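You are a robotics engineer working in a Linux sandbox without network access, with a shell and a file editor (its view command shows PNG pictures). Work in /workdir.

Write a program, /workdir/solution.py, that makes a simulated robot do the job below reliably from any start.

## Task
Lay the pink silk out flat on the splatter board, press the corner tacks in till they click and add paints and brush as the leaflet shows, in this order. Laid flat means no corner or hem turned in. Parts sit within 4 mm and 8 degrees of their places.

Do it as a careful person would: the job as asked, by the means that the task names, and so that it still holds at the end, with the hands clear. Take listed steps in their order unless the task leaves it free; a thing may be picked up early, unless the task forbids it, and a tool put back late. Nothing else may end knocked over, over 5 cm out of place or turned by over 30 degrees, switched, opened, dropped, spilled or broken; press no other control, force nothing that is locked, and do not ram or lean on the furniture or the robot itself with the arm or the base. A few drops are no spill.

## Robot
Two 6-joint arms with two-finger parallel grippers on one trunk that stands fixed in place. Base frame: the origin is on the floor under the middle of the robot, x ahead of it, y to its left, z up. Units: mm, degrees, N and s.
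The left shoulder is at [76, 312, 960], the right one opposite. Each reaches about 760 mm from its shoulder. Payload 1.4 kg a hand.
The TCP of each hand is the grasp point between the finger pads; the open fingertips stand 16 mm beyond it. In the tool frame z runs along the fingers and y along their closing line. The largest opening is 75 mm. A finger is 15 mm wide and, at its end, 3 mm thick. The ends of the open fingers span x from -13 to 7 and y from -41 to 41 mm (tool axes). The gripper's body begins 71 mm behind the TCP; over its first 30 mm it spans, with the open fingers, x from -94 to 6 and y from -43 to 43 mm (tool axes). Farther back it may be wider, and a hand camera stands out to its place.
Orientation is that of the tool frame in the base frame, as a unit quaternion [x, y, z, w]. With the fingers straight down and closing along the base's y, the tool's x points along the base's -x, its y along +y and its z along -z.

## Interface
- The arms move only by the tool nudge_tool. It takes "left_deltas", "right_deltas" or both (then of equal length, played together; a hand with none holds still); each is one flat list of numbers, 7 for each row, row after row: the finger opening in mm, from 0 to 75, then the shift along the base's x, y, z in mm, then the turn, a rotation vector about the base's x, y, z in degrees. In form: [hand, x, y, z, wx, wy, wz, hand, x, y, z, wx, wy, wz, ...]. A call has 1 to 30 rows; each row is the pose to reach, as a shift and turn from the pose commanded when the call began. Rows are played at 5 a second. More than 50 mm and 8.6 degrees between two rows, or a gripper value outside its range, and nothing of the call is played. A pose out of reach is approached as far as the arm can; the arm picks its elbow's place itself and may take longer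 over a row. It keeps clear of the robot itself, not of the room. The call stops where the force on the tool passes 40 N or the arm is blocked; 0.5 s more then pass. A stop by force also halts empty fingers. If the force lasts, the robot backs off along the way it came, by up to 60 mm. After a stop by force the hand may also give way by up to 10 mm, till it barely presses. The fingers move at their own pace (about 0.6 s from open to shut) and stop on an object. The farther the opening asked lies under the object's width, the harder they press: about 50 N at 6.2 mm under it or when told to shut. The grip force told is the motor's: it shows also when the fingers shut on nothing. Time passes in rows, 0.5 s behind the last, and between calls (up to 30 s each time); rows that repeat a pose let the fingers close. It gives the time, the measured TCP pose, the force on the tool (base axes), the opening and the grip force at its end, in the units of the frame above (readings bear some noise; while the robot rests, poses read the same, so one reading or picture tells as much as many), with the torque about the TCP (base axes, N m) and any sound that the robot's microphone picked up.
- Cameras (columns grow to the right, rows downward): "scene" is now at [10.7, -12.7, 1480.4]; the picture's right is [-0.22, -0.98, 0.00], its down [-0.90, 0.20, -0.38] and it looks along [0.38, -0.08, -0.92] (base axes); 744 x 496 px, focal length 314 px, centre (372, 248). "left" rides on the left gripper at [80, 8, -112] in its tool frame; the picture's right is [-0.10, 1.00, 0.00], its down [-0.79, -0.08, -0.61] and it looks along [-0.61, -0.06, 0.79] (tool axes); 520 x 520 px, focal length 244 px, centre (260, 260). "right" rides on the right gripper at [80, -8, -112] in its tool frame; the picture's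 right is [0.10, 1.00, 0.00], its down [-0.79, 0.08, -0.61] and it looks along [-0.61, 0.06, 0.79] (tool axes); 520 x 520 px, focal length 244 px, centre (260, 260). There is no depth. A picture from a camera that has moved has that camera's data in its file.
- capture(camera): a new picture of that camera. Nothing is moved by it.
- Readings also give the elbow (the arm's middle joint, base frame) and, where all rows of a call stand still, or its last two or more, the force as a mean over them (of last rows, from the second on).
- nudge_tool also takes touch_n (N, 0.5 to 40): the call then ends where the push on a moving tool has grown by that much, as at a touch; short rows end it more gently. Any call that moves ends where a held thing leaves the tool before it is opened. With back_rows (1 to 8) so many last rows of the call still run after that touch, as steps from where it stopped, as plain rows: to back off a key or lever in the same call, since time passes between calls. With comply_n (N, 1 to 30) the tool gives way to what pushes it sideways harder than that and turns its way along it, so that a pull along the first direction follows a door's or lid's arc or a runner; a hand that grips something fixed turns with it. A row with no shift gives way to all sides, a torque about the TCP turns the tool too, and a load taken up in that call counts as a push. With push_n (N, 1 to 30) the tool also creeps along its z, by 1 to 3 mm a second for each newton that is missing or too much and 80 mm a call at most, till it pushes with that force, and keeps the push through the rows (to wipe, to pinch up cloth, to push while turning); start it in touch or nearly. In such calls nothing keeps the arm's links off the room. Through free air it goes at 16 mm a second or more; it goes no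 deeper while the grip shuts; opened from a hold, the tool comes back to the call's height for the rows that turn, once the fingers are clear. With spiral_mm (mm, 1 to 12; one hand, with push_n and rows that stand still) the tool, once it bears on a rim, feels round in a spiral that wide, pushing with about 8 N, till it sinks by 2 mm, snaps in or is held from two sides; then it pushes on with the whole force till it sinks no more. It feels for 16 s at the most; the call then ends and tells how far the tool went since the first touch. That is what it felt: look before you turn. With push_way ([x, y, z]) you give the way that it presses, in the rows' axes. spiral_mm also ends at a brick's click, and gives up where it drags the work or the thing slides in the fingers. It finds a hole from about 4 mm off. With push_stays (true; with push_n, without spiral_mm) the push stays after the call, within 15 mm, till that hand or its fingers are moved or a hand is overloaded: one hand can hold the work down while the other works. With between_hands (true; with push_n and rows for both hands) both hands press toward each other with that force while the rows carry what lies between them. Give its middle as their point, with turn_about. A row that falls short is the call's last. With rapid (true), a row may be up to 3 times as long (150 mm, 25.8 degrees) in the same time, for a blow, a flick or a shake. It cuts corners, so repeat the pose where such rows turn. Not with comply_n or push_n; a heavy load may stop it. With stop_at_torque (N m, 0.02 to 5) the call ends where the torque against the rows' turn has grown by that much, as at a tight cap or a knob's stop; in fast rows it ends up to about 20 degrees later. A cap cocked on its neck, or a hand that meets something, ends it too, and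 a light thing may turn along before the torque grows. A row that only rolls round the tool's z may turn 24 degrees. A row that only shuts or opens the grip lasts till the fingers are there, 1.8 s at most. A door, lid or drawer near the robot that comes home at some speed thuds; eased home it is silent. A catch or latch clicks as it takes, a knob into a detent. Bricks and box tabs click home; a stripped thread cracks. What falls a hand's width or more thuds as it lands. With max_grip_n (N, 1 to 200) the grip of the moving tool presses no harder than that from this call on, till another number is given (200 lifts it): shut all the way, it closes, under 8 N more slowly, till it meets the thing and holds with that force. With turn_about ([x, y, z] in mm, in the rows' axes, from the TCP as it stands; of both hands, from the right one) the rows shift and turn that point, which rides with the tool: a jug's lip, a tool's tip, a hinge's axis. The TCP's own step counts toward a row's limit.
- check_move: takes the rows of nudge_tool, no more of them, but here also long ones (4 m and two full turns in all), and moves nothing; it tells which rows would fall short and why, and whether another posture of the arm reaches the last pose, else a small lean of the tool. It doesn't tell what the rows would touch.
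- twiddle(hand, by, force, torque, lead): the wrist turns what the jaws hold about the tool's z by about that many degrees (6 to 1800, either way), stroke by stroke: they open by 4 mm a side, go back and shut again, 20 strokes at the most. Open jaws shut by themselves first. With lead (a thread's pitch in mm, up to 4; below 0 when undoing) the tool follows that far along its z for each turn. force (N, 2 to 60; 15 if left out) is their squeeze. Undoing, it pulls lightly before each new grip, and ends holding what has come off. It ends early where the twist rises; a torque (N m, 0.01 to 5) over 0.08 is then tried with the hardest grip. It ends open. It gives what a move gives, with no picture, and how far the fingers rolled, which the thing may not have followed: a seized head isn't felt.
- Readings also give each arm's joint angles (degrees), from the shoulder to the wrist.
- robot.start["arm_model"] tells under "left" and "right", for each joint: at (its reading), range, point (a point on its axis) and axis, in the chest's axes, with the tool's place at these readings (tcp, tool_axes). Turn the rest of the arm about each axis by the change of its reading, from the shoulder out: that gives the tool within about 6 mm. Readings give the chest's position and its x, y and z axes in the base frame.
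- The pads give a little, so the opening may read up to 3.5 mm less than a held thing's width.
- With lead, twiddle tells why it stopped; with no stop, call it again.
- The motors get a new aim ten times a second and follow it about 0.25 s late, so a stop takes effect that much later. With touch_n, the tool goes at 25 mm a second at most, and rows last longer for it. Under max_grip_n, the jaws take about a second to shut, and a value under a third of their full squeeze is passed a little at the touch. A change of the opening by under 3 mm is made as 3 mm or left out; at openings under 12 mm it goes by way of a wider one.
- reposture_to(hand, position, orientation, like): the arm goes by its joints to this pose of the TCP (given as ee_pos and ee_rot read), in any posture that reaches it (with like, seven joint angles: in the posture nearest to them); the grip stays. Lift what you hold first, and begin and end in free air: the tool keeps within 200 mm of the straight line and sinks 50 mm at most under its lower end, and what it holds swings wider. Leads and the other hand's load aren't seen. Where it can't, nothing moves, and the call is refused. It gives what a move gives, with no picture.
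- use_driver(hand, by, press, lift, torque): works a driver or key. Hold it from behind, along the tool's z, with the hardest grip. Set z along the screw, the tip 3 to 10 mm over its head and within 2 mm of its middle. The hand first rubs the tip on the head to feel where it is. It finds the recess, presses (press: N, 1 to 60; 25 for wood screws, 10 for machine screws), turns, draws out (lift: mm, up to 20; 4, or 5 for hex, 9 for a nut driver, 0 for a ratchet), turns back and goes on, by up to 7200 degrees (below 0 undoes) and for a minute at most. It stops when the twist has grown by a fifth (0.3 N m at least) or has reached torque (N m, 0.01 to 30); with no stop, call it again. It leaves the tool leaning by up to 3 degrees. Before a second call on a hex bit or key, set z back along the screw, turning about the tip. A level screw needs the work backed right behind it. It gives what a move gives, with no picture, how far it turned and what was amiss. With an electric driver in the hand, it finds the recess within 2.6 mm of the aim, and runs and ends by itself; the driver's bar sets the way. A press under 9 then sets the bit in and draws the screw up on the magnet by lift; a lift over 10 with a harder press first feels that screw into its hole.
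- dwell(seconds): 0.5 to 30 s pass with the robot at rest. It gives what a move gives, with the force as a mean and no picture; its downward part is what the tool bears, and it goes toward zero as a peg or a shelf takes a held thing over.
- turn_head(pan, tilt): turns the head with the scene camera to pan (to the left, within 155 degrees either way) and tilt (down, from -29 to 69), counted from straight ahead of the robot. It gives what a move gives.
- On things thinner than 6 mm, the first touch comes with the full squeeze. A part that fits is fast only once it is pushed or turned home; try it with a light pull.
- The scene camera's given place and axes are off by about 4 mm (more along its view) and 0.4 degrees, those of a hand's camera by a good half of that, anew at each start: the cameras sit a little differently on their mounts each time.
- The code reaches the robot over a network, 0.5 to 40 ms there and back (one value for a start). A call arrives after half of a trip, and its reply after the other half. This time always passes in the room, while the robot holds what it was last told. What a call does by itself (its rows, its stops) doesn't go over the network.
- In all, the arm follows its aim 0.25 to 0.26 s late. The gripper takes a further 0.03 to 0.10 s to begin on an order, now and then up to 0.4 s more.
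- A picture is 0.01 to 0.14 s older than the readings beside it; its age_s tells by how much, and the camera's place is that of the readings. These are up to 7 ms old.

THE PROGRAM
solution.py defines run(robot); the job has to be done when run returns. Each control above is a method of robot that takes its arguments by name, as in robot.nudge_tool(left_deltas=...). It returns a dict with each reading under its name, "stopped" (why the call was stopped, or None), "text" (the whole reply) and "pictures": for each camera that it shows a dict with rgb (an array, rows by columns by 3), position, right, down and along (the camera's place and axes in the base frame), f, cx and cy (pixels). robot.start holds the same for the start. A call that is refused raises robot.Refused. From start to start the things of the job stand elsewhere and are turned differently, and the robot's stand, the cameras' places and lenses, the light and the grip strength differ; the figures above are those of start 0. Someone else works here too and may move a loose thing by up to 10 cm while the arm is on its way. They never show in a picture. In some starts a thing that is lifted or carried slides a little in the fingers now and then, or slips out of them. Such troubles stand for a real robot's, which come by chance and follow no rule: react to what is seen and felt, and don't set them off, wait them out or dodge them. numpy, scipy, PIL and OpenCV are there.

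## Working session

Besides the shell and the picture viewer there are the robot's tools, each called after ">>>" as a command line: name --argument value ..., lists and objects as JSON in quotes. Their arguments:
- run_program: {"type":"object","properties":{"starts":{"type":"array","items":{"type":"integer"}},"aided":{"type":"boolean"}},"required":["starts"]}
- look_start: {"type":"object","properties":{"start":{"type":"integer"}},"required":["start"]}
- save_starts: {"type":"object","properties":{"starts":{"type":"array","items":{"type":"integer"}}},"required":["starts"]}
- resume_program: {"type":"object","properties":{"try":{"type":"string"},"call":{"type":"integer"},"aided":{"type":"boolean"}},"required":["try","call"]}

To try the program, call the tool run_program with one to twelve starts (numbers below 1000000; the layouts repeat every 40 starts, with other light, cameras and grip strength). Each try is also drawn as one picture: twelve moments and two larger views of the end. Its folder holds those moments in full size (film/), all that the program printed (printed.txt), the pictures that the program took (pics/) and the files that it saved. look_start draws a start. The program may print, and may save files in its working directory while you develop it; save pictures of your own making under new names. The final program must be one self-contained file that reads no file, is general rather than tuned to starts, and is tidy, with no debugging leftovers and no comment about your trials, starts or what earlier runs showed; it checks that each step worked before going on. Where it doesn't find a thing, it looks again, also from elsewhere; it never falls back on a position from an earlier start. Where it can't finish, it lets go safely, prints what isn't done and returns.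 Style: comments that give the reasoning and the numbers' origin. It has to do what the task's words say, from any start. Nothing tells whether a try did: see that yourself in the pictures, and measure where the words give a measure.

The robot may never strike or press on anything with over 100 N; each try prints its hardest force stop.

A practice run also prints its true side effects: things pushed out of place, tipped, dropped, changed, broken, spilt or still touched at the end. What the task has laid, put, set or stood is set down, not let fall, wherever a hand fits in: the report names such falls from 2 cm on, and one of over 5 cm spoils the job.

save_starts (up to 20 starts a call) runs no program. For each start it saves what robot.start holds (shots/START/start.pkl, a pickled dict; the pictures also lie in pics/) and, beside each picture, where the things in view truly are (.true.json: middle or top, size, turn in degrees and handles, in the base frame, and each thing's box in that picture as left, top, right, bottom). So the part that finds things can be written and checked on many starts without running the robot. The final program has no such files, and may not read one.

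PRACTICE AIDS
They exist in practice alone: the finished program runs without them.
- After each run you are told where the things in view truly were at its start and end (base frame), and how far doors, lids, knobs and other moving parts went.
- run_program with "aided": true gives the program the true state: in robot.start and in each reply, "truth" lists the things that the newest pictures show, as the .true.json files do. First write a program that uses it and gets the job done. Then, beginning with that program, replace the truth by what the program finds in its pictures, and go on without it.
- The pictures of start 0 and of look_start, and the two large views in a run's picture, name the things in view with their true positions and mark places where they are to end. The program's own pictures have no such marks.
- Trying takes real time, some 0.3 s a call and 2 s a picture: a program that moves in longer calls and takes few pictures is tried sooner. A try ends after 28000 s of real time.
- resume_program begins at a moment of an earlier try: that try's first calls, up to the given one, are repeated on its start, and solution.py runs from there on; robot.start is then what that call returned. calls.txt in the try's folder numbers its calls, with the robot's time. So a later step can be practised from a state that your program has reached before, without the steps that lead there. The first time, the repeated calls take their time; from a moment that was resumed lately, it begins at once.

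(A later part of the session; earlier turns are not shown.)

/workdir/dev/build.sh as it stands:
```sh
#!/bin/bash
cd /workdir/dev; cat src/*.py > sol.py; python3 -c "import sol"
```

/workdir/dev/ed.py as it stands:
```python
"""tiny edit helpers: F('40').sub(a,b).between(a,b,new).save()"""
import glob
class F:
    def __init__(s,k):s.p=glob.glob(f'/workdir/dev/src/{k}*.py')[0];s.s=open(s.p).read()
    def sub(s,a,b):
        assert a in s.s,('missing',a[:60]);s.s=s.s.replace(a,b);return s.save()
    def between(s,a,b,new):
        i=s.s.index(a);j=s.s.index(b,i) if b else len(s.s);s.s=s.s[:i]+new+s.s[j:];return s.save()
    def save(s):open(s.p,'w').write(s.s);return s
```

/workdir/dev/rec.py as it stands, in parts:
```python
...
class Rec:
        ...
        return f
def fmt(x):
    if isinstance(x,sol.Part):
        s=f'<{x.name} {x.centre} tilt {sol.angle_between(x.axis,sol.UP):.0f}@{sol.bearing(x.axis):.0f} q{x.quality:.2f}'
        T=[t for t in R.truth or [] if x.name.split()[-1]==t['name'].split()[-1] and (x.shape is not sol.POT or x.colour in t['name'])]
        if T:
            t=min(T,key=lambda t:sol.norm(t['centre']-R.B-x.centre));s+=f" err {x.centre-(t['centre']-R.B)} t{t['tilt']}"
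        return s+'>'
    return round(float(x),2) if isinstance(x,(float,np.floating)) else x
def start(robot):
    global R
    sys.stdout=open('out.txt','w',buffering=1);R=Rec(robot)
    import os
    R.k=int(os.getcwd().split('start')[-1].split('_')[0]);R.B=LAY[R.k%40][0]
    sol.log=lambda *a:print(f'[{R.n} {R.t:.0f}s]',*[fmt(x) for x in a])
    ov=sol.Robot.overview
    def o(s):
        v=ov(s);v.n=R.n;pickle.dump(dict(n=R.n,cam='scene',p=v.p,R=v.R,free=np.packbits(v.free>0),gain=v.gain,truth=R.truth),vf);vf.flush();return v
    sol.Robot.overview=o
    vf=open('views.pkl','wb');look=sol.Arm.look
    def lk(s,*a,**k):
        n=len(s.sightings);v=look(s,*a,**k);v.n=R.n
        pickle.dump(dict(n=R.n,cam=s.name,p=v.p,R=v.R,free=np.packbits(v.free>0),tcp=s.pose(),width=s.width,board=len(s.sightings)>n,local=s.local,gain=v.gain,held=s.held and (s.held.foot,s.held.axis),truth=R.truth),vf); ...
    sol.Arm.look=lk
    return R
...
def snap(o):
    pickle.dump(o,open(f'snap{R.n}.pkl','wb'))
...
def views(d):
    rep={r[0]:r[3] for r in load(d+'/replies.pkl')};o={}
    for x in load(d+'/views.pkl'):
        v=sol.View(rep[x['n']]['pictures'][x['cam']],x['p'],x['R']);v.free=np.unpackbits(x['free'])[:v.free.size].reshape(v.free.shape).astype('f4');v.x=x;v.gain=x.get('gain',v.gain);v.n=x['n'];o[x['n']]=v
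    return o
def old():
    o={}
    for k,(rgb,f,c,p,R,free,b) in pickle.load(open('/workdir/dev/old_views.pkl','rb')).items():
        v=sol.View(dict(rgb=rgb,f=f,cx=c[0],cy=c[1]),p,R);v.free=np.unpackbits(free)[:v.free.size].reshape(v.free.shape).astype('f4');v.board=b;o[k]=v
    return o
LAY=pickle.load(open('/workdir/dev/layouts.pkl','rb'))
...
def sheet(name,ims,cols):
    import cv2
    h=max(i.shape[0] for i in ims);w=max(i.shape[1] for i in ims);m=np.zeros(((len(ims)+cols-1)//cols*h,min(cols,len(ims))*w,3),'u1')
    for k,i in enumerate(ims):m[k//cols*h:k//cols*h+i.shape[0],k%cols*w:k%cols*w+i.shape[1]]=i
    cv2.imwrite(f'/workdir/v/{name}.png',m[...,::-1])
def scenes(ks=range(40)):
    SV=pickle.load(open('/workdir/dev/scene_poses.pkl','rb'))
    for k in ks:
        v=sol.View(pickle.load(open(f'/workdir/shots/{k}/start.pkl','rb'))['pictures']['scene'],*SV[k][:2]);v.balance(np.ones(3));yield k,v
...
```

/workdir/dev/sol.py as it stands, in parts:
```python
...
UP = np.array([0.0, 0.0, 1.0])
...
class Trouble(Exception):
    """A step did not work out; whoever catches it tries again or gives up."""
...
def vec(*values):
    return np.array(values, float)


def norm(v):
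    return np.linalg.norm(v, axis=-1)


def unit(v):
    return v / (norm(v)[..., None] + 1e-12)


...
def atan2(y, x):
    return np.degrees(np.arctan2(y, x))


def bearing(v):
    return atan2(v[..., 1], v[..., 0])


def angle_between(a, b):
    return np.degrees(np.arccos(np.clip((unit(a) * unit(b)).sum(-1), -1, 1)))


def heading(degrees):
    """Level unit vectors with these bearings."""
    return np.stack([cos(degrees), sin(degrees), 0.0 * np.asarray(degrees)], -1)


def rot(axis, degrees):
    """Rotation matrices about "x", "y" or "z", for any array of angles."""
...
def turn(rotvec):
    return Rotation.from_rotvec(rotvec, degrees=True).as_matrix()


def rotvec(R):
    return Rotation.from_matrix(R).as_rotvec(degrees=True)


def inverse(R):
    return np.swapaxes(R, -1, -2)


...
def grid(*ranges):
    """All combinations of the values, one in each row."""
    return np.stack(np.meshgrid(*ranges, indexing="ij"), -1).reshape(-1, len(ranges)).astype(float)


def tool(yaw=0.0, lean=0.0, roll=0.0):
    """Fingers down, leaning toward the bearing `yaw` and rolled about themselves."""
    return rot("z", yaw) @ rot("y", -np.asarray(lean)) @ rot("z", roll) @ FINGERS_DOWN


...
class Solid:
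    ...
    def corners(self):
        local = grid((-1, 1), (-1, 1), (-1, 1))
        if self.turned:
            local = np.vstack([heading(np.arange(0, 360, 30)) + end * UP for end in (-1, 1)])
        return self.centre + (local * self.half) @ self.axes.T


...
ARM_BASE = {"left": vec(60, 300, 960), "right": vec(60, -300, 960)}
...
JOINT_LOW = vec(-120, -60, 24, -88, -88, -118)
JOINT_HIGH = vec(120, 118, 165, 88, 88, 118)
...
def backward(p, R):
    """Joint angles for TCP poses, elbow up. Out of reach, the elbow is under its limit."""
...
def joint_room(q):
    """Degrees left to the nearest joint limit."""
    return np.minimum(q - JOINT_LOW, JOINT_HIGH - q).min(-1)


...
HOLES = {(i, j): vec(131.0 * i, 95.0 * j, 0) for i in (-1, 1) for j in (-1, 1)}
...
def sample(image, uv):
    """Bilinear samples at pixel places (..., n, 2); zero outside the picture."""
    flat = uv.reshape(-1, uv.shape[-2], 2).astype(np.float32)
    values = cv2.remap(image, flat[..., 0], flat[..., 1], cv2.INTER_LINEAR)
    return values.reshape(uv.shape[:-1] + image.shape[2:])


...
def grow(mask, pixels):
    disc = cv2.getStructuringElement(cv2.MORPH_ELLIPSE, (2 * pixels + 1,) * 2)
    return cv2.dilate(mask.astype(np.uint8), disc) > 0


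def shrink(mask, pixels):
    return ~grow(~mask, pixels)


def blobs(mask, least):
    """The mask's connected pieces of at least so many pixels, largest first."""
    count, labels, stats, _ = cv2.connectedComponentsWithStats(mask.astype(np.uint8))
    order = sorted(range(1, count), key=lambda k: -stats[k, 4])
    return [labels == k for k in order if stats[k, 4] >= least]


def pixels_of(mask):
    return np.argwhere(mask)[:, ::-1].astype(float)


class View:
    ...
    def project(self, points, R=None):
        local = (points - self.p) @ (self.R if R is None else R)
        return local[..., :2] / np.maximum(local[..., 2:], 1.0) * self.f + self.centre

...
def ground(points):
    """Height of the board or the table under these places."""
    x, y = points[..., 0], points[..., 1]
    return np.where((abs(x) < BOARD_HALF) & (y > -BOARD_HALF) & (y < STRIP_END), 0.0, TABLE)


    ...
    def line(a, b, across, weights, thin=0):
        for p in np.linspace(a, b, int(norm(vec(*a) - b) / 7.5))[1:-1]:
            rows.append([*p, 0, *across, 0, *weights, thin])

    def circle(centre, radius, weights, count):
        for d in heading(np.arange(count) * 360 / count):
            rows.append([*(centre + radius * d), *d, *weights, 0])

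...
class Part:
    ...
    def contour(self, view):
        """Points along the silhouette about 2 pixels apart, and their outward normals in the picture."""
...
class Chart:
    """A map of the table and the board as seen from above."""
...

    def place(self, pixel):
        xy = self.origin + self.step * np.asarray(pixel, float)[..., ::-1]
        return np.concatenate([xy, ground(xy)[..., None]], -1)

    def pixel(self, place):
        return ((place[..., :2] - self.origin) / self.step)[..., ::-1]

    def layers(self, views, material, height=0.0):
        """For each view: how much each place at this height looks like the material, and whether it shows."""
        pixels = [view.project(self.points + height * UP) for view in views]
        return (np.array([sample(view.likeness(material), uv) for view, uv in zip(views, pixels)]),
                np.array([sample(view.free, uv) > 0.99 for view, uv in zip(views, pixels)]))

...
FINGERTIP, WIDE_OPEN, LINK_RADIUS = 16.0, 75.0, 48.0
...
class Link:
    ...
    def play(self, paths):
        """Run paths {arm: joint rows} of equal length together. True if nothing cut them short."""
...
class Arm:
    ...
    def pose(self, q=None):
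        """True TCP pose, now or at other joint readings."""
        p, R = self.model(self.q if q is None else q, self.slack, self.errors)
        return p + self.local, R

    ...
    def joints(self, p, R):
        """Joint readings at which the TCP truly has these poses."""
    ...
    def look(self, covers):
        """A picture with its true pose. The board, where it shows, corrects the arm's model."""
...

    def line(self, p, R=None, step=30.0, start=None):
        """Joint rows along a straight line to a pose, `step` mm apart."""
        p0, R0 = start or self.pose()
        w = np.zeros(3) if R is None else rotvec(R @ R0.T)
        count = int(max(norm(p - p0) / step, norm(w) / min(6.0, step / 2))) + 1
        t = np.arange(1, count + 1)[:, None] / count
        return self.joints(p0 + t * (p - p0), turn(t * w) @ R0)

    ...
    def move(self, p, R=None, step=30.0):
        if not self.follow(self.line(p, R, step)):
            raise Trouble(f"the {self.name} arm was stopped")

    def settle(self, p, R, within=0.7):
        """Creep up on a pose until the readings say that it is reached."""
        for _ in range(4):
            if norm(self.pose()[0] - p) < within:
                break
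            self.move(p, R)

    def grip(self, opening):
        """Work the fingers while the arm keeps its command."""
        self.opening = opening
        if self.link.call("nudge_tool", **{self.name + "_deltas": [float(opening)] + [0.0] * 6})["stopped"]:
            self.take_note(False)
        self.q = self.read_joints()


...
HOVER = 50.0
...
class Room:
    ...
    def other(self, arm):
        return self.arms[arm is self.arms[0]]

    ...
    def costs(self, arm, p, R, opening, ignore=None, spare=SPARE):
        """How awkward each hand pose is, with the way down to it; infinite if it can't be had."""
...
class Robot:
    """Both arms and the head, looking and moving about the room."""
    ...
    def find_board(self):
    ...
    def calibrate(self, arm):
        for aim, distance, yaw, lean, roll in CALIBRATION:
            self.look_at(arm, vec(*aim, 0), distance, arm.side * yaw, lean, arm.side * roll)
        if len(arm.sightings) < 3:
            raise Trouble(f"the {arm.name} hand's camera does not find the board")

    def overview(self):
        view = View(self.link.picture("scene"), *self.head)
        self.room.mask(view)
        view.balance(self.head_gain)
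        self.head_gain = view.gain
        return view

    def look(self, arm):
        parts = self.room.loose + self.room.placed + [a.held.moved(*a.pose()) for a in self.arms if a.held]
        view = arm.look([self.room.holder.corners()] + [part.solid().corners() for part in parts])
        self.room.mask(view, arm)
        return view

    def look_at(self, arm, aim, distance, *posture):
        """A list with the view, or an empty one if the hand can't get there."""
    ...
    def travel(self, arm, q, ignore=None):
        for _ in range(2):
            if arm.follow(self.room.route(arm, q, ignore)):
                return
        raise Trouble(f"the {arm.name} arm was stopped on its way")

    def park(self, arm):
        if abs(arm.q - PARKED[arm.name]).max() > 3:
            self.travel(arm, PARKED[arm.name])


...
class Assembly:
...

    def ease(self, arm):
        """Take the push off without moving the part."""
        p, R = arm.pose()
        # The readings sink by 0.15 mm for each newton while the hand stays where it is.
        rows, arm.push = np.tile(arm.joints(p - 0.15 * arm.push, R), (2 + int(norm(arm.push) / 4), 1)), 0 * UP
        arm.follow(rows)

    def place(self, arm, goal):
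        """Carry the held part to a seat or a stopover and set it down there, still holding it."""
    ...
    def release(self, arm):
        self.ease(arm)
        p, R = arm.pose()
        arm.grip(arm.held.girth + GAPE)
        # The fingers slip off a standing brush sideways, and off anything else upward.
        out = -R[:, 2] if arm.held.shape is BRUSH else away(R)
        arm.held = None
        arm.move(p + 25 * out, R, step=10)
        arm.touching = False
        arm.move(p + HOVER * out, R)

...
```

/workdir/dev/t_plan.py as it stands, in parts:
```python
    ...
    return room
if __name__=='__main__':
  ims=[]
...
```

View /workdir/v/a.png

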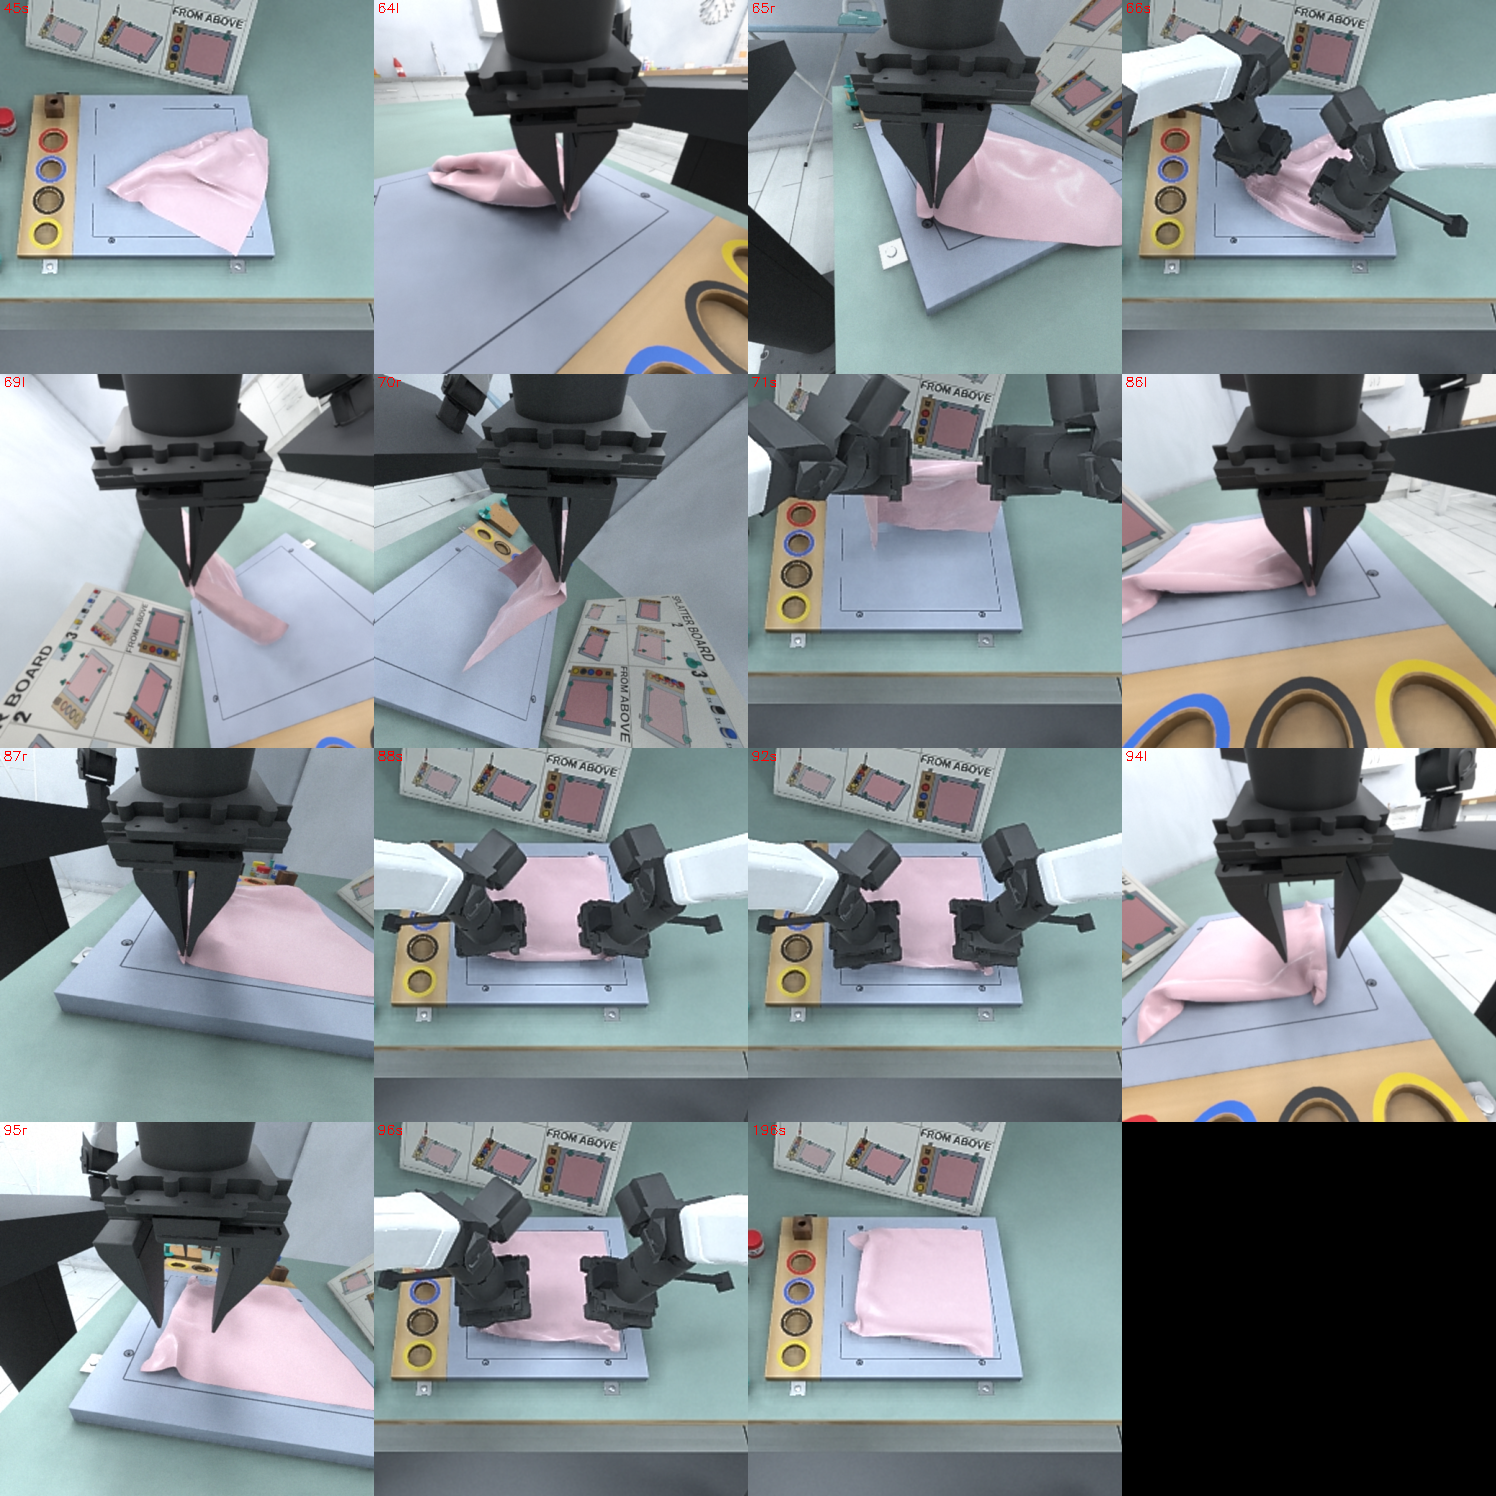

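```bash
cd /workdir/dev; cat > src/35_silk_sight.py <<'E'
# --------------------------------------------------------- seeing the silk

SILK_SIZE = 240.0
SILK_AREA = Chart((-228, 280), (-560, 300), 1.0)


def cross(a, b):
    return a[..., 0] * b[..., 1] - a[..., 1] * b[..., 0]


class Corner:
    """A tip of the silk's outline, and the directions of its hems: the next and the last, counted anticlockwise.

    The flaw is under 1 where it is sharp and square between straight hems, as only a corner that lies flat is.
    """

    def __init__(self, place, ahead, behind, along, flaw):
        self.place, self.ahead, self.behind, self.along, self.flaw = place, ahead, behind, along, flaw


class Silk:
    """The silk's outline on the table and the board, anticlockwise in steps of 1 mm."""

    def __init__(self, views):
        likeness, seen = SILK_AREA.layers(views, "silk", 1)
        pink = (likeness * seen).sum(0) > 0.5 * seen.sum(0)
        # The closing bridges the white sheen along folds, the opening drops coloured fringes of other things.
        patches = blobs(shrink(grow(grow(shrink(pink, 1), 1), 4), 4), 3000)
        if not patches:
            raise Trouble("the silk is not to be seen")
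        (contour,), _ = cv2.findContours(np.uint8(patches[0]), cv2.RETR_EXTERNAL, cv2.CHAIN_APPROX_NONE)
        self.mask = cv2.fillPoly(np.zeros(pink.shape, np.uint8), [contour], 1) > 0
        self.centre = SILK_AREA.place(pixels_of(self.mask).mean(0))
        points = SILK_AREA.place(contour[:, 0]) * (1, 1, 0)
        points = np.mean([np.roll(points, k, 0) for k in range(-2, 3)], 0)
        run = np.r_[0, np.cumsum(norm(np.diff(points, axis=0)))]
        self.outline = np.column_stack([np.interp(np.arange(run[-1]), run, column) for column in points.T])
        self.corners = self.find_corners()

    def find_corners(self):
        """The tips of the outline, the flattest first. A pinch needs 50 mm of each hem."""
        index, legs = np.arange(len(self.outline)), []
        for way in (1, -1):
            points = self.outline[(index[:, None] + way * np.arange(8, 50)) % len(index)]
            middle = points.mean(1)
            direction = unit(points[:, 21:].mean(1) - middle)
            legs.append((middle, direction, abs(cross(points - middle[:, None], direction[:, None])).max(1)))
        (a, ahead, bent_a), (b, behind, bent_b) = legs
        tips = a + ahead * (cross(b - a, behind) / (cross(ahead, behind) + 1e-9))[:, None]
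        angle = atan2(cross(ahead, behind), (ahead * behind).sum(1)) % 360
        flaw = ((angle - 90) / 15) ** 2 + (np.maximum(bent_a, bent_b) / 4) ** 2 + (norm(tips - self.outline) / 9) ** 2
        tips[:, 2], corners = ground(tips), []
        while flaw.min() < 12:
            k = flaw.argmin()
            corners.append(Corner(tips[k], ahead[k], behind[k], k, flaw[k]))
            flaw[(k + np.arange(-40, 41)) % len(index)] = np.inf
        return corners


E
./build.sh; cat > t_silk.py <<'E'
import sys;sys.path.insert(0,'/workdir/dev')
import rec,sol,cv2
from sol import *
def pic(views,s,box=((-200,200),(-200,200)),k=1,text=''):
    v=views[-1];im=np.uint8(sample(np.float32(v.rgb),v.project(SILK_AREA.points)));im=cv2.resize(im,None,fx=k,fy=k)
    P=lambda p:tuple(np.round((SILK_AREA.pixel(p)+.5)*k-.5).astype(int))
    if s:
        for p in s.outline[::3]:cv2.circle(im,P(p),0,(0,0,0))
        for c in s.corners:
            col=(0,160,0) if c.flaw<1 else (255,0,0)
            cv2.line(im,P(c.place),P(c.place+40*c.ahead),col);cv2.line(im,P(c.place),P(c.place+20*c.behind),col)
    a=np.maximum(P(vec(box[0][0],box[1][0])),0);b=P(vec(box[0][1],box[1][1]));im=im[a[1]:b[1],a[0]:b[0]][::-1,::-1].copy()
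    cv2.putText(im,text+' '+' '.join(f'{c.flaw:.1f}' for c in (s.corners if s else [])),(2,10),0,.38,(0,0,255));return im
if __name__=='__main__':
    ims=[];E=[]
    for k,v in rec.scenes():
        try:s=Silk([v])
        except Trouble:s=None
        ims.append(pic([v],s,((-180,80),(-430,-130)),.65,str(k)))
        E.append([min(norm(c.place[:2]-t) for c in s.corners) if s and s.corners else 99 for t in((-103,-188),(-107,-401))])
    print(np.array(E).T.round().astype(int));rec.sheet('a',ims,8)
E
python3 t_silk.py
```

```text
[[  2 242 294 348 303   1 377 327   2 373   1 259 284   1   2   2   2 268 289   1   3   2   2 205   1 346 292  99 266 317 283   2   1   2   2   1 287   0   1   1]
 [  5 148 213 177 130 123 225 271  64 213   4  74 106   5   7   6  29 129 140  86   6   7   6  63  21 152 206  99 124 239 245  92  31   4   4  70 247  51   6   8]]
```

View /workdir/v/a.png

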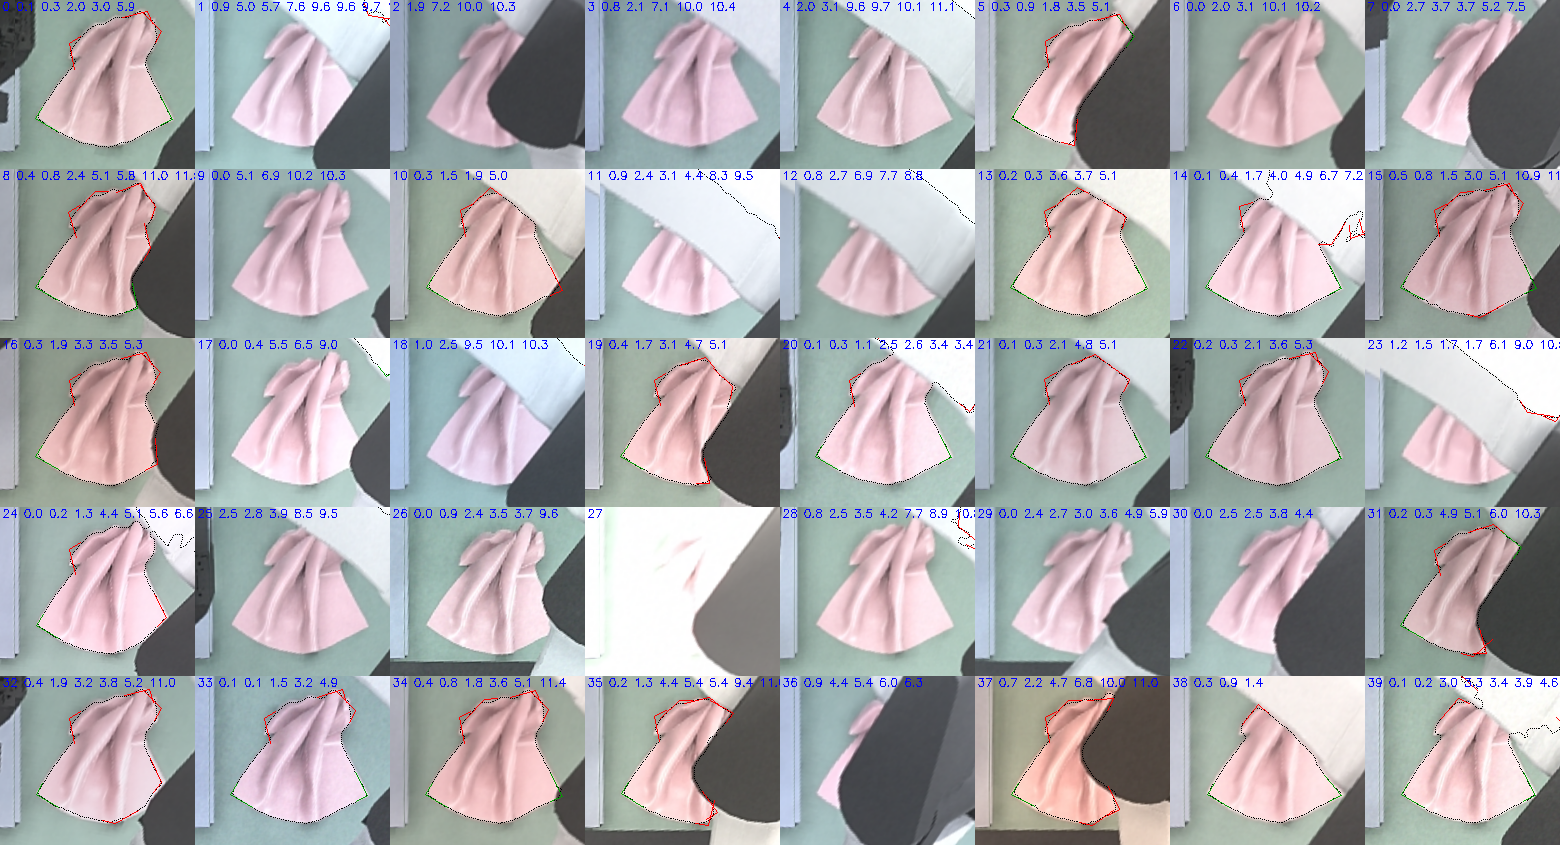

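```bash
cd /workdir/dev; python3 - <<'E'
import rec,cv2
from sol import *
ims=[]
for k,v in rec.scenes([2,3,6,9,17,26,28,30,37]):
    l=v.likeness('silk');im=v.rgb.copy();im[l>.5]=im[l>.5]*.5+vec(127,0,0);ims.append(cv2.resize(im,None,fx=.7,fy=.7))
    def c(p):
        x=sample(v.smooth,v.project(vec(*p)[None]))[0];y=x/v.gain;L=y.mean();return f'{x.astype(int)} r{(y[0]-y[1])/(L+10):.2f} b{(y[2]-y[1])/(L+10):.2f} L{L:.0f}'
    print(k,v.gain.round(2).tolist(),'silk',c((-100,-215,-20)),'board',c((0,-140,0)),'table',c((20,-190,-20)))
rec.sheet('a',ims,3)
E
```

```text
2 [0.7699999809265137, 0.7599999904632568, 0.8299999833106995] silk [217 184 201] r0.16 b0.01 L256 board [152 164 187] r-0.07 b0.05 L213 table [130 151 152] r-0.15 b-0.08 L184
3 [0.800000011920929, 0.800000011920929, 0.8700000047683716] silk [229 197 217] r0.15 b0.01 L262 board [168 181 210] r-0.07 b0.05 L227 table [135 158 161] r-0.15 b-0.07 L184
6 [0.8600000143051147, 0.8199999928474426, 0.8500000238418579] silk [231 191 198] r0.15 b0.00 L246 board [178 184 201] r-0.07 b0.05 L223 table [147 165 157] r-0.15 b-0.08 L186
9 [0.8399999737739563, 0.8399999737739563, 0.8999999761581421] silk [234 202 217] r0.14 b-0.00 L254 board [173 186 211] r-0.07 b0.05 L221 table [146 170 168] r-0.15 b-0.08 L188
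17 [0.9300000071525574, 0.9100000262260437, 0.9700000286102295] silk [254 223 238] r0.11 b0.00 L254 board [191 203 227] r-0.07 b0.05 L221 table [160 183 180] r-0.15 b-0.08 L186
26 [0.800000011920929, 0.8199999928474426, 0.8500000238418579] silk [244 217 226] r0.14 b0.01 L278 board [173 191 210] r-0.07 b0.05 L232 table [145 175 169] r-0.16 b-0.07 L197
28 [0.8999999761581421, 0.8899999856948853, 0.9200000166893005] silk [247 213 220] r0.13 b0.00 L251 board [196 209 227] r-0.07 b0.05 L234 table [162 187 177] r-0.15 b-0.08 L195
30 [0.8899999856948853, 0.8700000047683716, 0.9300000071525574] silk [250 219 233] r0.11 b-0.01 L261 board [183 194 218] r-0.07 b0.05 L221 table [152 176 173] r-0.15 b-0.08 L187
37 [0.9200000166893005, 0.7799999713897705, 0.7300000190734863] silk [254 207 195] r0.04 b0.01 L271 board [192 178 176] r-0.08 b0.05 L227 table [161 162 140] r-0.16 b-0.08 L193
```

View /workdir/v/a.png

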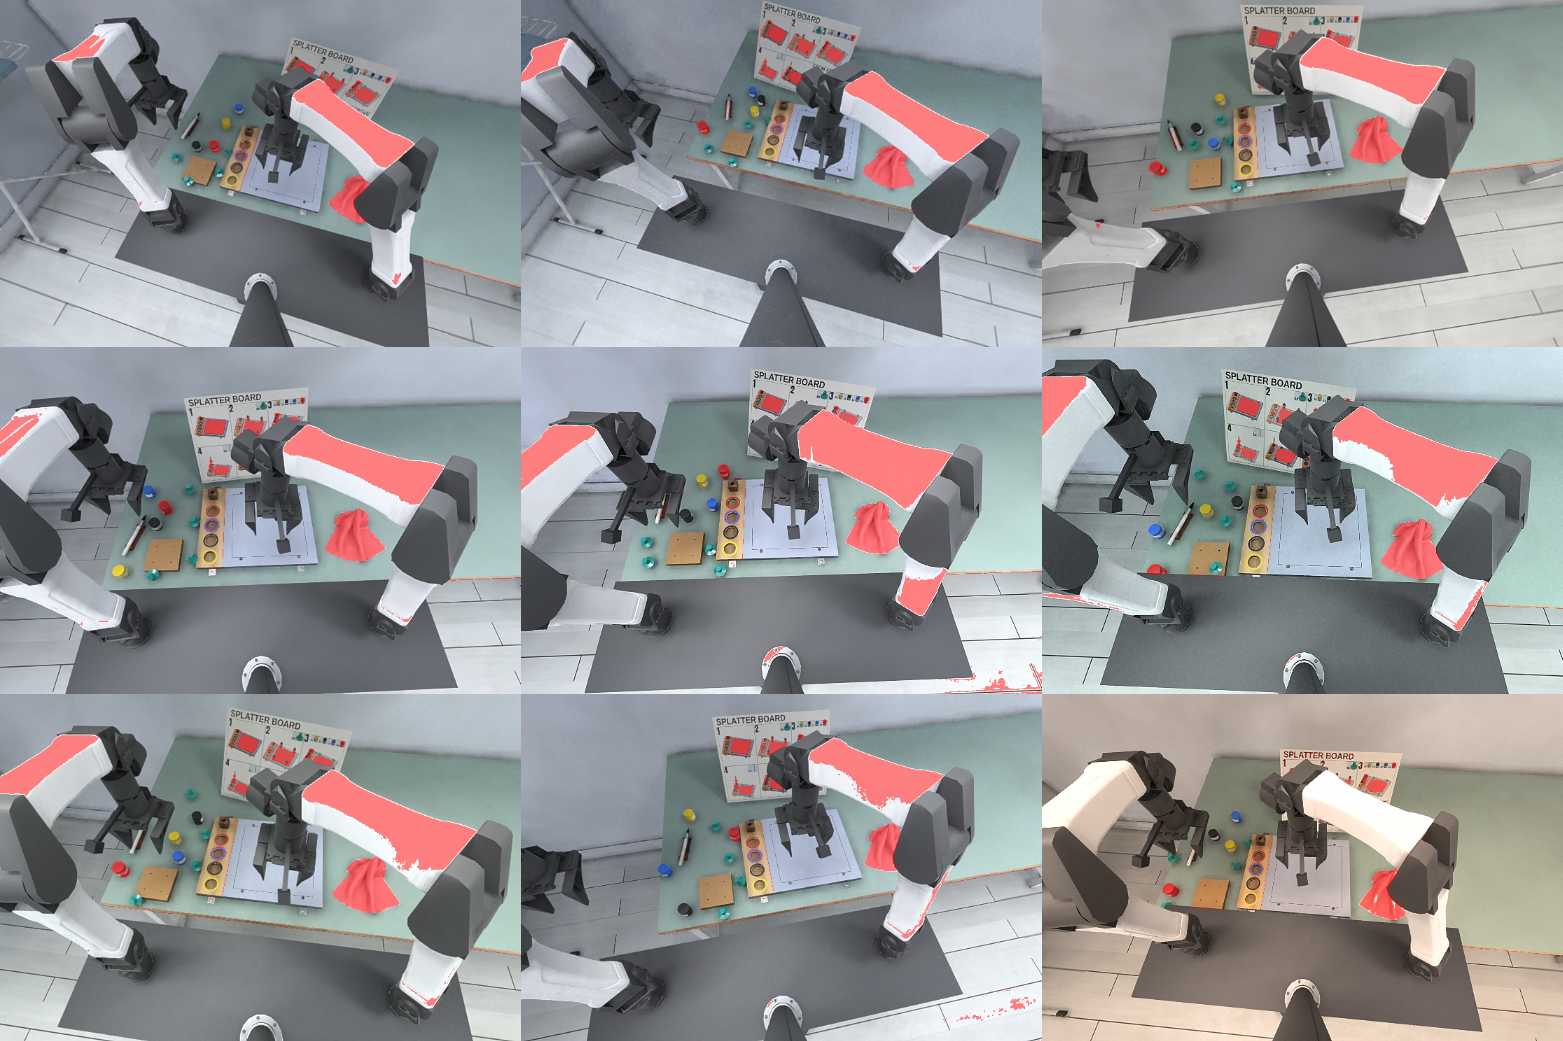

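```bash
cd /workdir/dev; sed -i 's/SILK_AREA = Chart((-228, 280)/SILK_AREA = Chart((-210, 260)/' src/35_silk_sight.py; cat >> src/35_silk_sight.py <<'E'
E
python3 - <<'E'
from ed import F
F('35').sub('''        return corners

''','''        return corners

    def hems(self):
        """Pairs of flat corners with one hem between them, left and right as seen from outside it."""
        flat = [corner for corner in self.corners if corner.flaw < 1.5]
        # Seen from above, a wavy hem is shorter than it is.
        return [(a, b) for a in flat for b in flat
                if 150 < (b.along - a.along) % len(self.outline) < SILK_SIZE + 25 and norm(a.place - b.place) > 130
                and max(angle_between(a.ahead, b.place - a.place), angle_between(b.behind, a.place - b.place)) < 60]

    def shortfall(self, quarter):
        """How far the two hems beside this corner of the square lie inside their places."""
        points, half = self.outline[:, :2] * quarter, SILK_SIZE / 2
        hems = [points[(abs(points[:, 1 - k] - 0.65 * half) < 0.2 * half) & (points[:, k] > 0), k] for k in (0, 1)]
        return vec(*(half - np.median(hem) if len(hem) else half for hem in hems))

    @property
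    def misses(self):
        """For points all round the square that it should fill, their distance from its outline."""
        side = grid([SILK_SIZE / 2], np.linspace(-0.48, 0.48, 24) * SILK_SIZE, [0])
        square = side @ inverse(rot("z", np.arange(0, 360, 90)))
        return norm(square[:, :, None] - self.outline).min(-1)

''')
E
cat > src/60_silk.py <<'E'
# ---------------------------------------------------------- laying the silk

# The spot of the fingers' ends (tool frame) that touches first.
TIP = vec(4, 0, FINGERTIP)
# Pictures brighter than this burn out both silk and board.
GLARE = 1.12
# Fingers that start less than 40 mm apart raise no fold. They pinch just inside a corner and close across
# the hem that is to be held: a slanting pinch would draw the corner into a cone and roll a hem under.
PINCH, FROM_HEM, FROM_SIDE = 42.0, 29.0, 16.0
# Pressed on with so many newtons, the silk goes with the fingers and slips on the board.
DRAG = 6.0
# Where the pinched corners go: x, height and the hands' forward lean. The silk hangs free, its lower hem is
# set down beyond the square and drawn back into it. The held hem stays clear until the end, or it would tuck under.
LAYING = ((-70, 80, 0), (-10, 225, 40), (150, 225, 70), (145, 190, 66), (110, 160, 60), (50, 110, 45),
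          (-10, 60, 20), (-55, 30, 0), (-74, 20, -10))


class Laying:
    """Getting the silk onto the board, flat and square."""

    def __init__(self, robot):
        self.robot, self.room = robot, robot.room

    def inspect(self, close=False):
        """The silk as the head sees it, and a hand as well if `close` or if the head is dazzled."""
        robot = self.robot
        for arm in robot.arms:
            robot.park(arm)
        views = [robot.overview()]
        dazzled = views[0].gain.max() > GLARE
        arm = robot.left if robot.right.gain.max() > max(GLARE, robot.left.gain.max()) else robot.right
        for aim, twist in [((0, 0, 0), 0)] * (close or dazzled) + [((-40, -150, 0), 40), ((-40, -330, 0), 0)] * dazzled:
            views += robot.look_at(arm, vec(*aim), 340, twist, 10, twist)
        silk = Silk(views[dazzled:] or views)
        log("silk", silk)
        return silk

    def hover(self, arm, spot, R, opening):
        """Bring the fingertips over this spot, and have the hand's camera tell where exactly they are."""
        arm.opening = opening
        self.robot.travel(arm, arm.joints(spot - R @ TIP + HOVER * UP, R))
        return self.robot.look(arm)

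    def press_on(self, arm, spot, R):
        p = spot - R @ TIP
        arm.move(p + 8 * UP, R, step=15)
        arm.settle(p + 5 * UP, R, 1.5)
        arm.touching, arm.push = True, -DRAG * UP
        arm.move(p + UP, R, step=1.5)

    def let_go(self, arm):
        self.robot.ease(arm)
        if arm.opening < PINCH:
            arm.grip(PINCH)
        self.lift(arm)

    def lift(self, arm):
        arm.push = 0 * UP
        arm.move(arm.pose()[0] + 15 * UP, step=6)
        arm.touching = False
        arm.move(arm.pose()[0] + 35 * UP)

    def handiest(self, arm, spots, R, opening):
        """Cost and axes of the least awkward of these ways to have the fingertips at the spots."""
        cost = sum(self.room.costs(arm, spot + 8 * UP - R @ TIP, R, opening) for spot in spots)
        cost = cost + ((angle_between(R[:, :, 2], -UP) - 22) / 15) ** 2
        return cost.min(), R[cost.argmin()]

    def pinch_pose(self, arm, corner):
        """Cost, spot and axes for a pinch. The hand leans away from the hem, to leave the other hand room."""
        hem, side = (corner.ahead, corner.behind)[::arm.side]
        along = unit(hem + np.cross(side, UP) * arm.side)
        spot = corner.place + FROM_SIDE * along + FROM_HEM * np.cross(UP, along) * arm.side
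        spot[2] = ground(spot)
        cost, R = self.handiest(arm, [spot], tool(bearing(along), np.arange(0, 46, 5)), PINCH)
        return cost, spot, R

    def pinch(self, arm, spot, R):
        self.hover(arm, spot, R, PINCH)
        self.press_on(arm, spot, R)
        log("pressing", arm.pose()[0] + R @ TIP - spot, arm.force)
        arm.grip(0)
        self.check_hold(arm)
        arm.push = 0 * UP
        arm.move(spot - R @ TIP + 6 * UP, R, step=3)
        arm.touching = False

    def check_hold(self, *arms):
        log("widths", [arm.width for arm in arms])
        # A single fold reads 1.5 mm or more.
        if min(arm.width for arm in arms) < 0.7:
            raise Trouble("the silk is not in the fingers")

    def move_both(self, x, z, lean, span=SILK_SIZE - 2 * FROM_SIDE - 4, step=20.0):
        goals = {}
        for arm in self.robot.arms:
            R = rot("y", -lean) @ tool(-90 * arm.side, 20)
            goals[arm] = (vec(x, arm.side * span / 2, z) - R @ TIP, R)
        rows = max(len(arm.line(*goal, step)) for arm, goal in goals.items())
        if not self.robot.link.play({arm: arm.line(*goal, rows=rows) for arm, goal in goals.items()}):
            raise Trouble("the arms were stopped while they held the silk")

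    def spread(self, poses):
        """Take the silk by two corners, let it hang and lay it into the square."""
        arms = self.robot.arms
        for arm, (_, spot, R) in zip(arms, poses):
            self.pinch(arm, spot, R)
        show("pinched", *arms)
        for k, waypoint in enumerate(LAYING):
            self.move_both(*waypoint)
            self.check_hold(*arms)
            if k in (2, 8): show("lay", *arms)
        rest = FROM_HEM + PINCH / 2 - SILK_SIZE / 2
        self.move_both(rest, 5, 0, step=6)
        for arm in arms:
            arm.touching, arm.push = True, -DRAG * UP
        # Leaning a little, the hands open with only their near fingers on the silk, which draw the fold out.
        self.move_both(rest, 1, 6, step=3)
        for arm in arms:
            arm.opening = PINCH
        self.move_both(rest - 2, 2, 6, step=0.6)
        show("opened", *arms)
        self.move_both(rest - PINCH / 2, 3, 6, SILK_SIZE - 2 * FROM_SIDE, step=4)
        show("drawn", *arms)
        for arm in arms:
            self.lift(arm)

    def slide(self, spot, shift):
        """Put shut fingers on the silk at this spot and draw it along."""
        choices = []
        for arm in self.robot.arms:
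            turns = grid(np.arange(-60, 61, 30) + bearing(spot - arm.base), np.arange(5, 51, 9))
            choices.append((*self.handiest(arm, [spot, spot + shift], tool(*turns.T), 0), arm))
        cost, R, arm = min(choices, key=lambda choice: choice[0])
        if cost == np.inf:
            raise Trouble("no hand reaches that part of the silk")
        self.robot.park(self.room.other(arm))
        self.hover(arm, spot, R, 0)
        self.press_on(arm, spot, R)
        start = arm.pose()[0]
        goal = vec(*(start + shift)[:2], (spot - R @ TIP)[2] + 1)
        arm.move(goal, R, step=4)
        # Friction holds the soft arm back; what is still missing is added once.
        arm.move(goal + (goal - arm.pose()[0]) * (1, 1, 0), R, step=4)
        log("slid", arm.name, spot, shift, arm.pose()[0] - start, arm.force)
        self.robot.ease(arm)
        self.lift(arm)

    def straighten(self, silk):
        """Draw the corner that falls shortest out to its place. Pushing would only raise a fold."""
        quarter = vec(*max(HOLES, key=lambda quarter: norm(np.maximum(silk.shortfall(quarter), 0))))
        short = silk.shortfall(quarter)
        self.slide(vec(*quarter * (SILK_SIZE / 2 - 20 - short), 0), vec(*quarter * short, 0))


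E
python3 - <<'E'
from ed import F
F('40').between('''    def line(self''','''        t = np.arange(1, count''','''    def line(self, p, R=None, step=30.0, rows=0):
        """Joint rows along a straight line to a pose: so many, or else `step` mm apart."""
        p0, R0 = self.pose()
        w = np.zeros(3) if R is None else rotvec(R @ R0.T)
        count = rows or int(max(norm(p - p0) / step, norm(w) / min(6.0, step / 2))) + 1
''')
s=F('70').s;i=s.index('    def ease(');j=s.index('    def place(');ease=s[i:j]
F('70').sub(ease,'').sub('self.ease(arm)','self.robot.ease(arm)')
F('55').sub('    def park(self',ease+'    def park(self')
s=open('rec.py').read()
s=s.replace('''def fmt(x):
''','''def tsilk():
    s=[t for t in R.truth or [] if t['name']=='pink silk']
    return f"T{(np.array(s[0]['own_corners'])-R.B).round().astype(int).tolist()} {s[0]['lies_open']} top{s[0]['top_z']-760:.0f}".replace(', ',' ') if s else ''
def fmt(x):
    if isinstance(x,sol.Silk):
        m=x.misses
        if m.mean()<25:return f"short {np.array([x.shortfall(q) for q in((1,1),(1,-1),(-1,-1),(-1,1))]).ravel()} miss {m.max(1)} flaws {np.array([c.flaw for c in x.corners[:4]])} "+tsilk()
        return ' '.join(f'({c.place[0]:.0f},{c.place[1]:.0f} {sol.bearing(c.ahead):.0f} f{c.flaw:.1f})' for c in x.corners[:4])+f' hems{len(x.hems())} '+tsilk()
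''').replace('''    ov=sol.Robot.overview
''','''    init=sol.Robot.__init__
    def ini(s,r):init(s,r);R.rob=s
    sol.Robot.__init__=ini
    def show(t,*arms):
        for a in arms:R.capture(camera=a.name)
        R.capture(camera='scene');sol.log(t,tsilk(),*[a.force for a in arms])
    sol.show=show
    ov=sol.Robot.overview
''')
open('rec.py','w').write(s)
E
./build.sh; cat > /tmp/r.py <<'E'
import sys;sys.path.insert(0,'/workdir/dev')
from t_plan import *
seen=set()
for k in range(40):
    B=rec.LAY[k][0]
    if tuple(B) in seen:continue
    seen.add(tuple(B));o=[]
    for n,sd in(('left',1),('right',-1)):
        r=[]
        for x,z,l in LAYING+((-70,1,6),):
            R=rot('y',-l)@tool(-90*sd,20);q=backward(vec(x,sd*102,z)-R@TIP+B-ARM_BASE[n],R);r.append((int(joint_room(q)),int(np.minimum(q-JOINT_LOW,JOINT_HIGH-q).argmin()),len(r)))
        o.append(sorted(r)[:2])
    print(B,o)
E
python3 /tmp/r.py | sort
```

```text
[ 350. -140.  760.] [[(45, 5, 2), (48, 5, 3)], [(8, 2, 5), (11, 2, 4)]]
[ 450. -190.  760.] [[(30, 2, 8), (34, 3, 0)], [(26, 5, 0), (26, 5, 1)]]
[ 500. -140.  760.] [[(25, 2, 8), (32, 3, 0)], [(29, 5, 2), (30, 5, 3)]]
[350.  10. 760.] [[(20, 2, 5), (23, 2, 4)], [(23, 2, 5), (25, 2, 4)]]
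[350. -40. 760.] [[(28, 2, 5), (30, 2, 4)], [(16, 2, 5), (19, 2, 4)]]
[400.  10. 760.] [[(29, 2, 5), (32, 2, 4)], [(32, 2, 5), (35, 2, 4)]]
[400. -40. 760.] [[(36, 2, 5), (39, 5, 2)], [(25, 2, 5), (29, 2, 4)]]
[400. -90. 760.] [[(41, 5, 2), (44, 5, 3)], [(21, 2, 5), (25, 2, 4)]]
[450.  10. 760.] [[(36, 5, 2), (37, 5, 3)], [(37, 5, 2), (38, 5, 3)]]
[450. -40. 760.] [[(38, 5, 2), (40, 5, 3)], [(35, 5, 2), (36, 2, 5)]]
[450. -90. 760.] [[(40, 5, 2), (42, 3, 8)], [(32, 2, 5), (32, 5, 2)]]
[500.  10. 760.] [[(35, 5, 2), (36, 3, 8)], [(35, 3, 8), (36, 5, 2)]]
[500. -40. 760.] [[(35, 3, 8), (37, 5, 2)], [(34, 5, 2), (35, 5, 3)]]
```

```bash
cd /workdir; cat > solution.py <<'E'
import sys,os,pickle,traceback; sys.path.insert(0,'/workdir/dev')
import rec,sol
from sol import *
def run(robot):
    robot=rec.start(robot);log=sol.log;show=sol.show;V=robot.k//40%4
    try:
        r=Robot(robot);r.find_board();r.calibrate(r.left);r.park(r.left);r.calibrate(r.right);L=Laying(r);a=r.right
        s=L.inspect();c,d=s.hems()[0]
        Y=np.clip(0.3*(r.left.base+r.right.base)[1]/2+10,0,60)
        def go(x,y,z,yaw=0):
            for lean in range(0,50,4):
                R=turn(lean*np.cross(heading(bearing(vec(x,y,0)-a.base)),UP))@tool(yaw);p=vec(x,y,z)-R@TIP
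                if joint_room(a.joints(p,R))>4:break
            a.move(p,R,step=20)
        if V<3:
            n=np.cross(UP,unit(d.place-c.place));spot=(c.place+d.place)/2+80*n+10*UP;R=tool(bearing(n))
            L.hover(a,spot,R,70);a.move(spot-R@TIP,R,step=15);a.grip(0);log(a.width)
            z=(80,55,110)[V]
            go(*spot[:2],z);go(-50,Y,z);show('mid');go(-45,Y,min(z,75));go(60,Y,12)
        else:
            n=unit(c.ahead+c.behind);spot=c.place+65*n;R=tool(bearing(n));L.pinch(a,spot,R);w=bearing(n)
            go(*spot[:2],75,w);go(-50,140,75,w);show('mid');go(-45,120,55,w);go(-25,60,10,w)
        a.grip(75);L.lift(a)
        s=L.inspect()
        H=[[L.pinch_pose(arm,c) for arm,c in zip(r.arms,h)] for h in s.hems()]
        log([[p[0] for p in h] for h in H])
        h=min(H,key=lambda h:h[0][0]+h[1][0]);assert h[0][0]+h[1][0]<np.inf
        rec.snap(L);L.spread(h)
        for k in range(7):
            s=L.inspect(k==0)
            if s.misses.max()<2.5 or s.misses.mean()>25:break
            L.straighten(s)
        L.inspect(True)
    except Exception: log(traceback.format_exc()[-500:])
E
```

```text
(no output)
```

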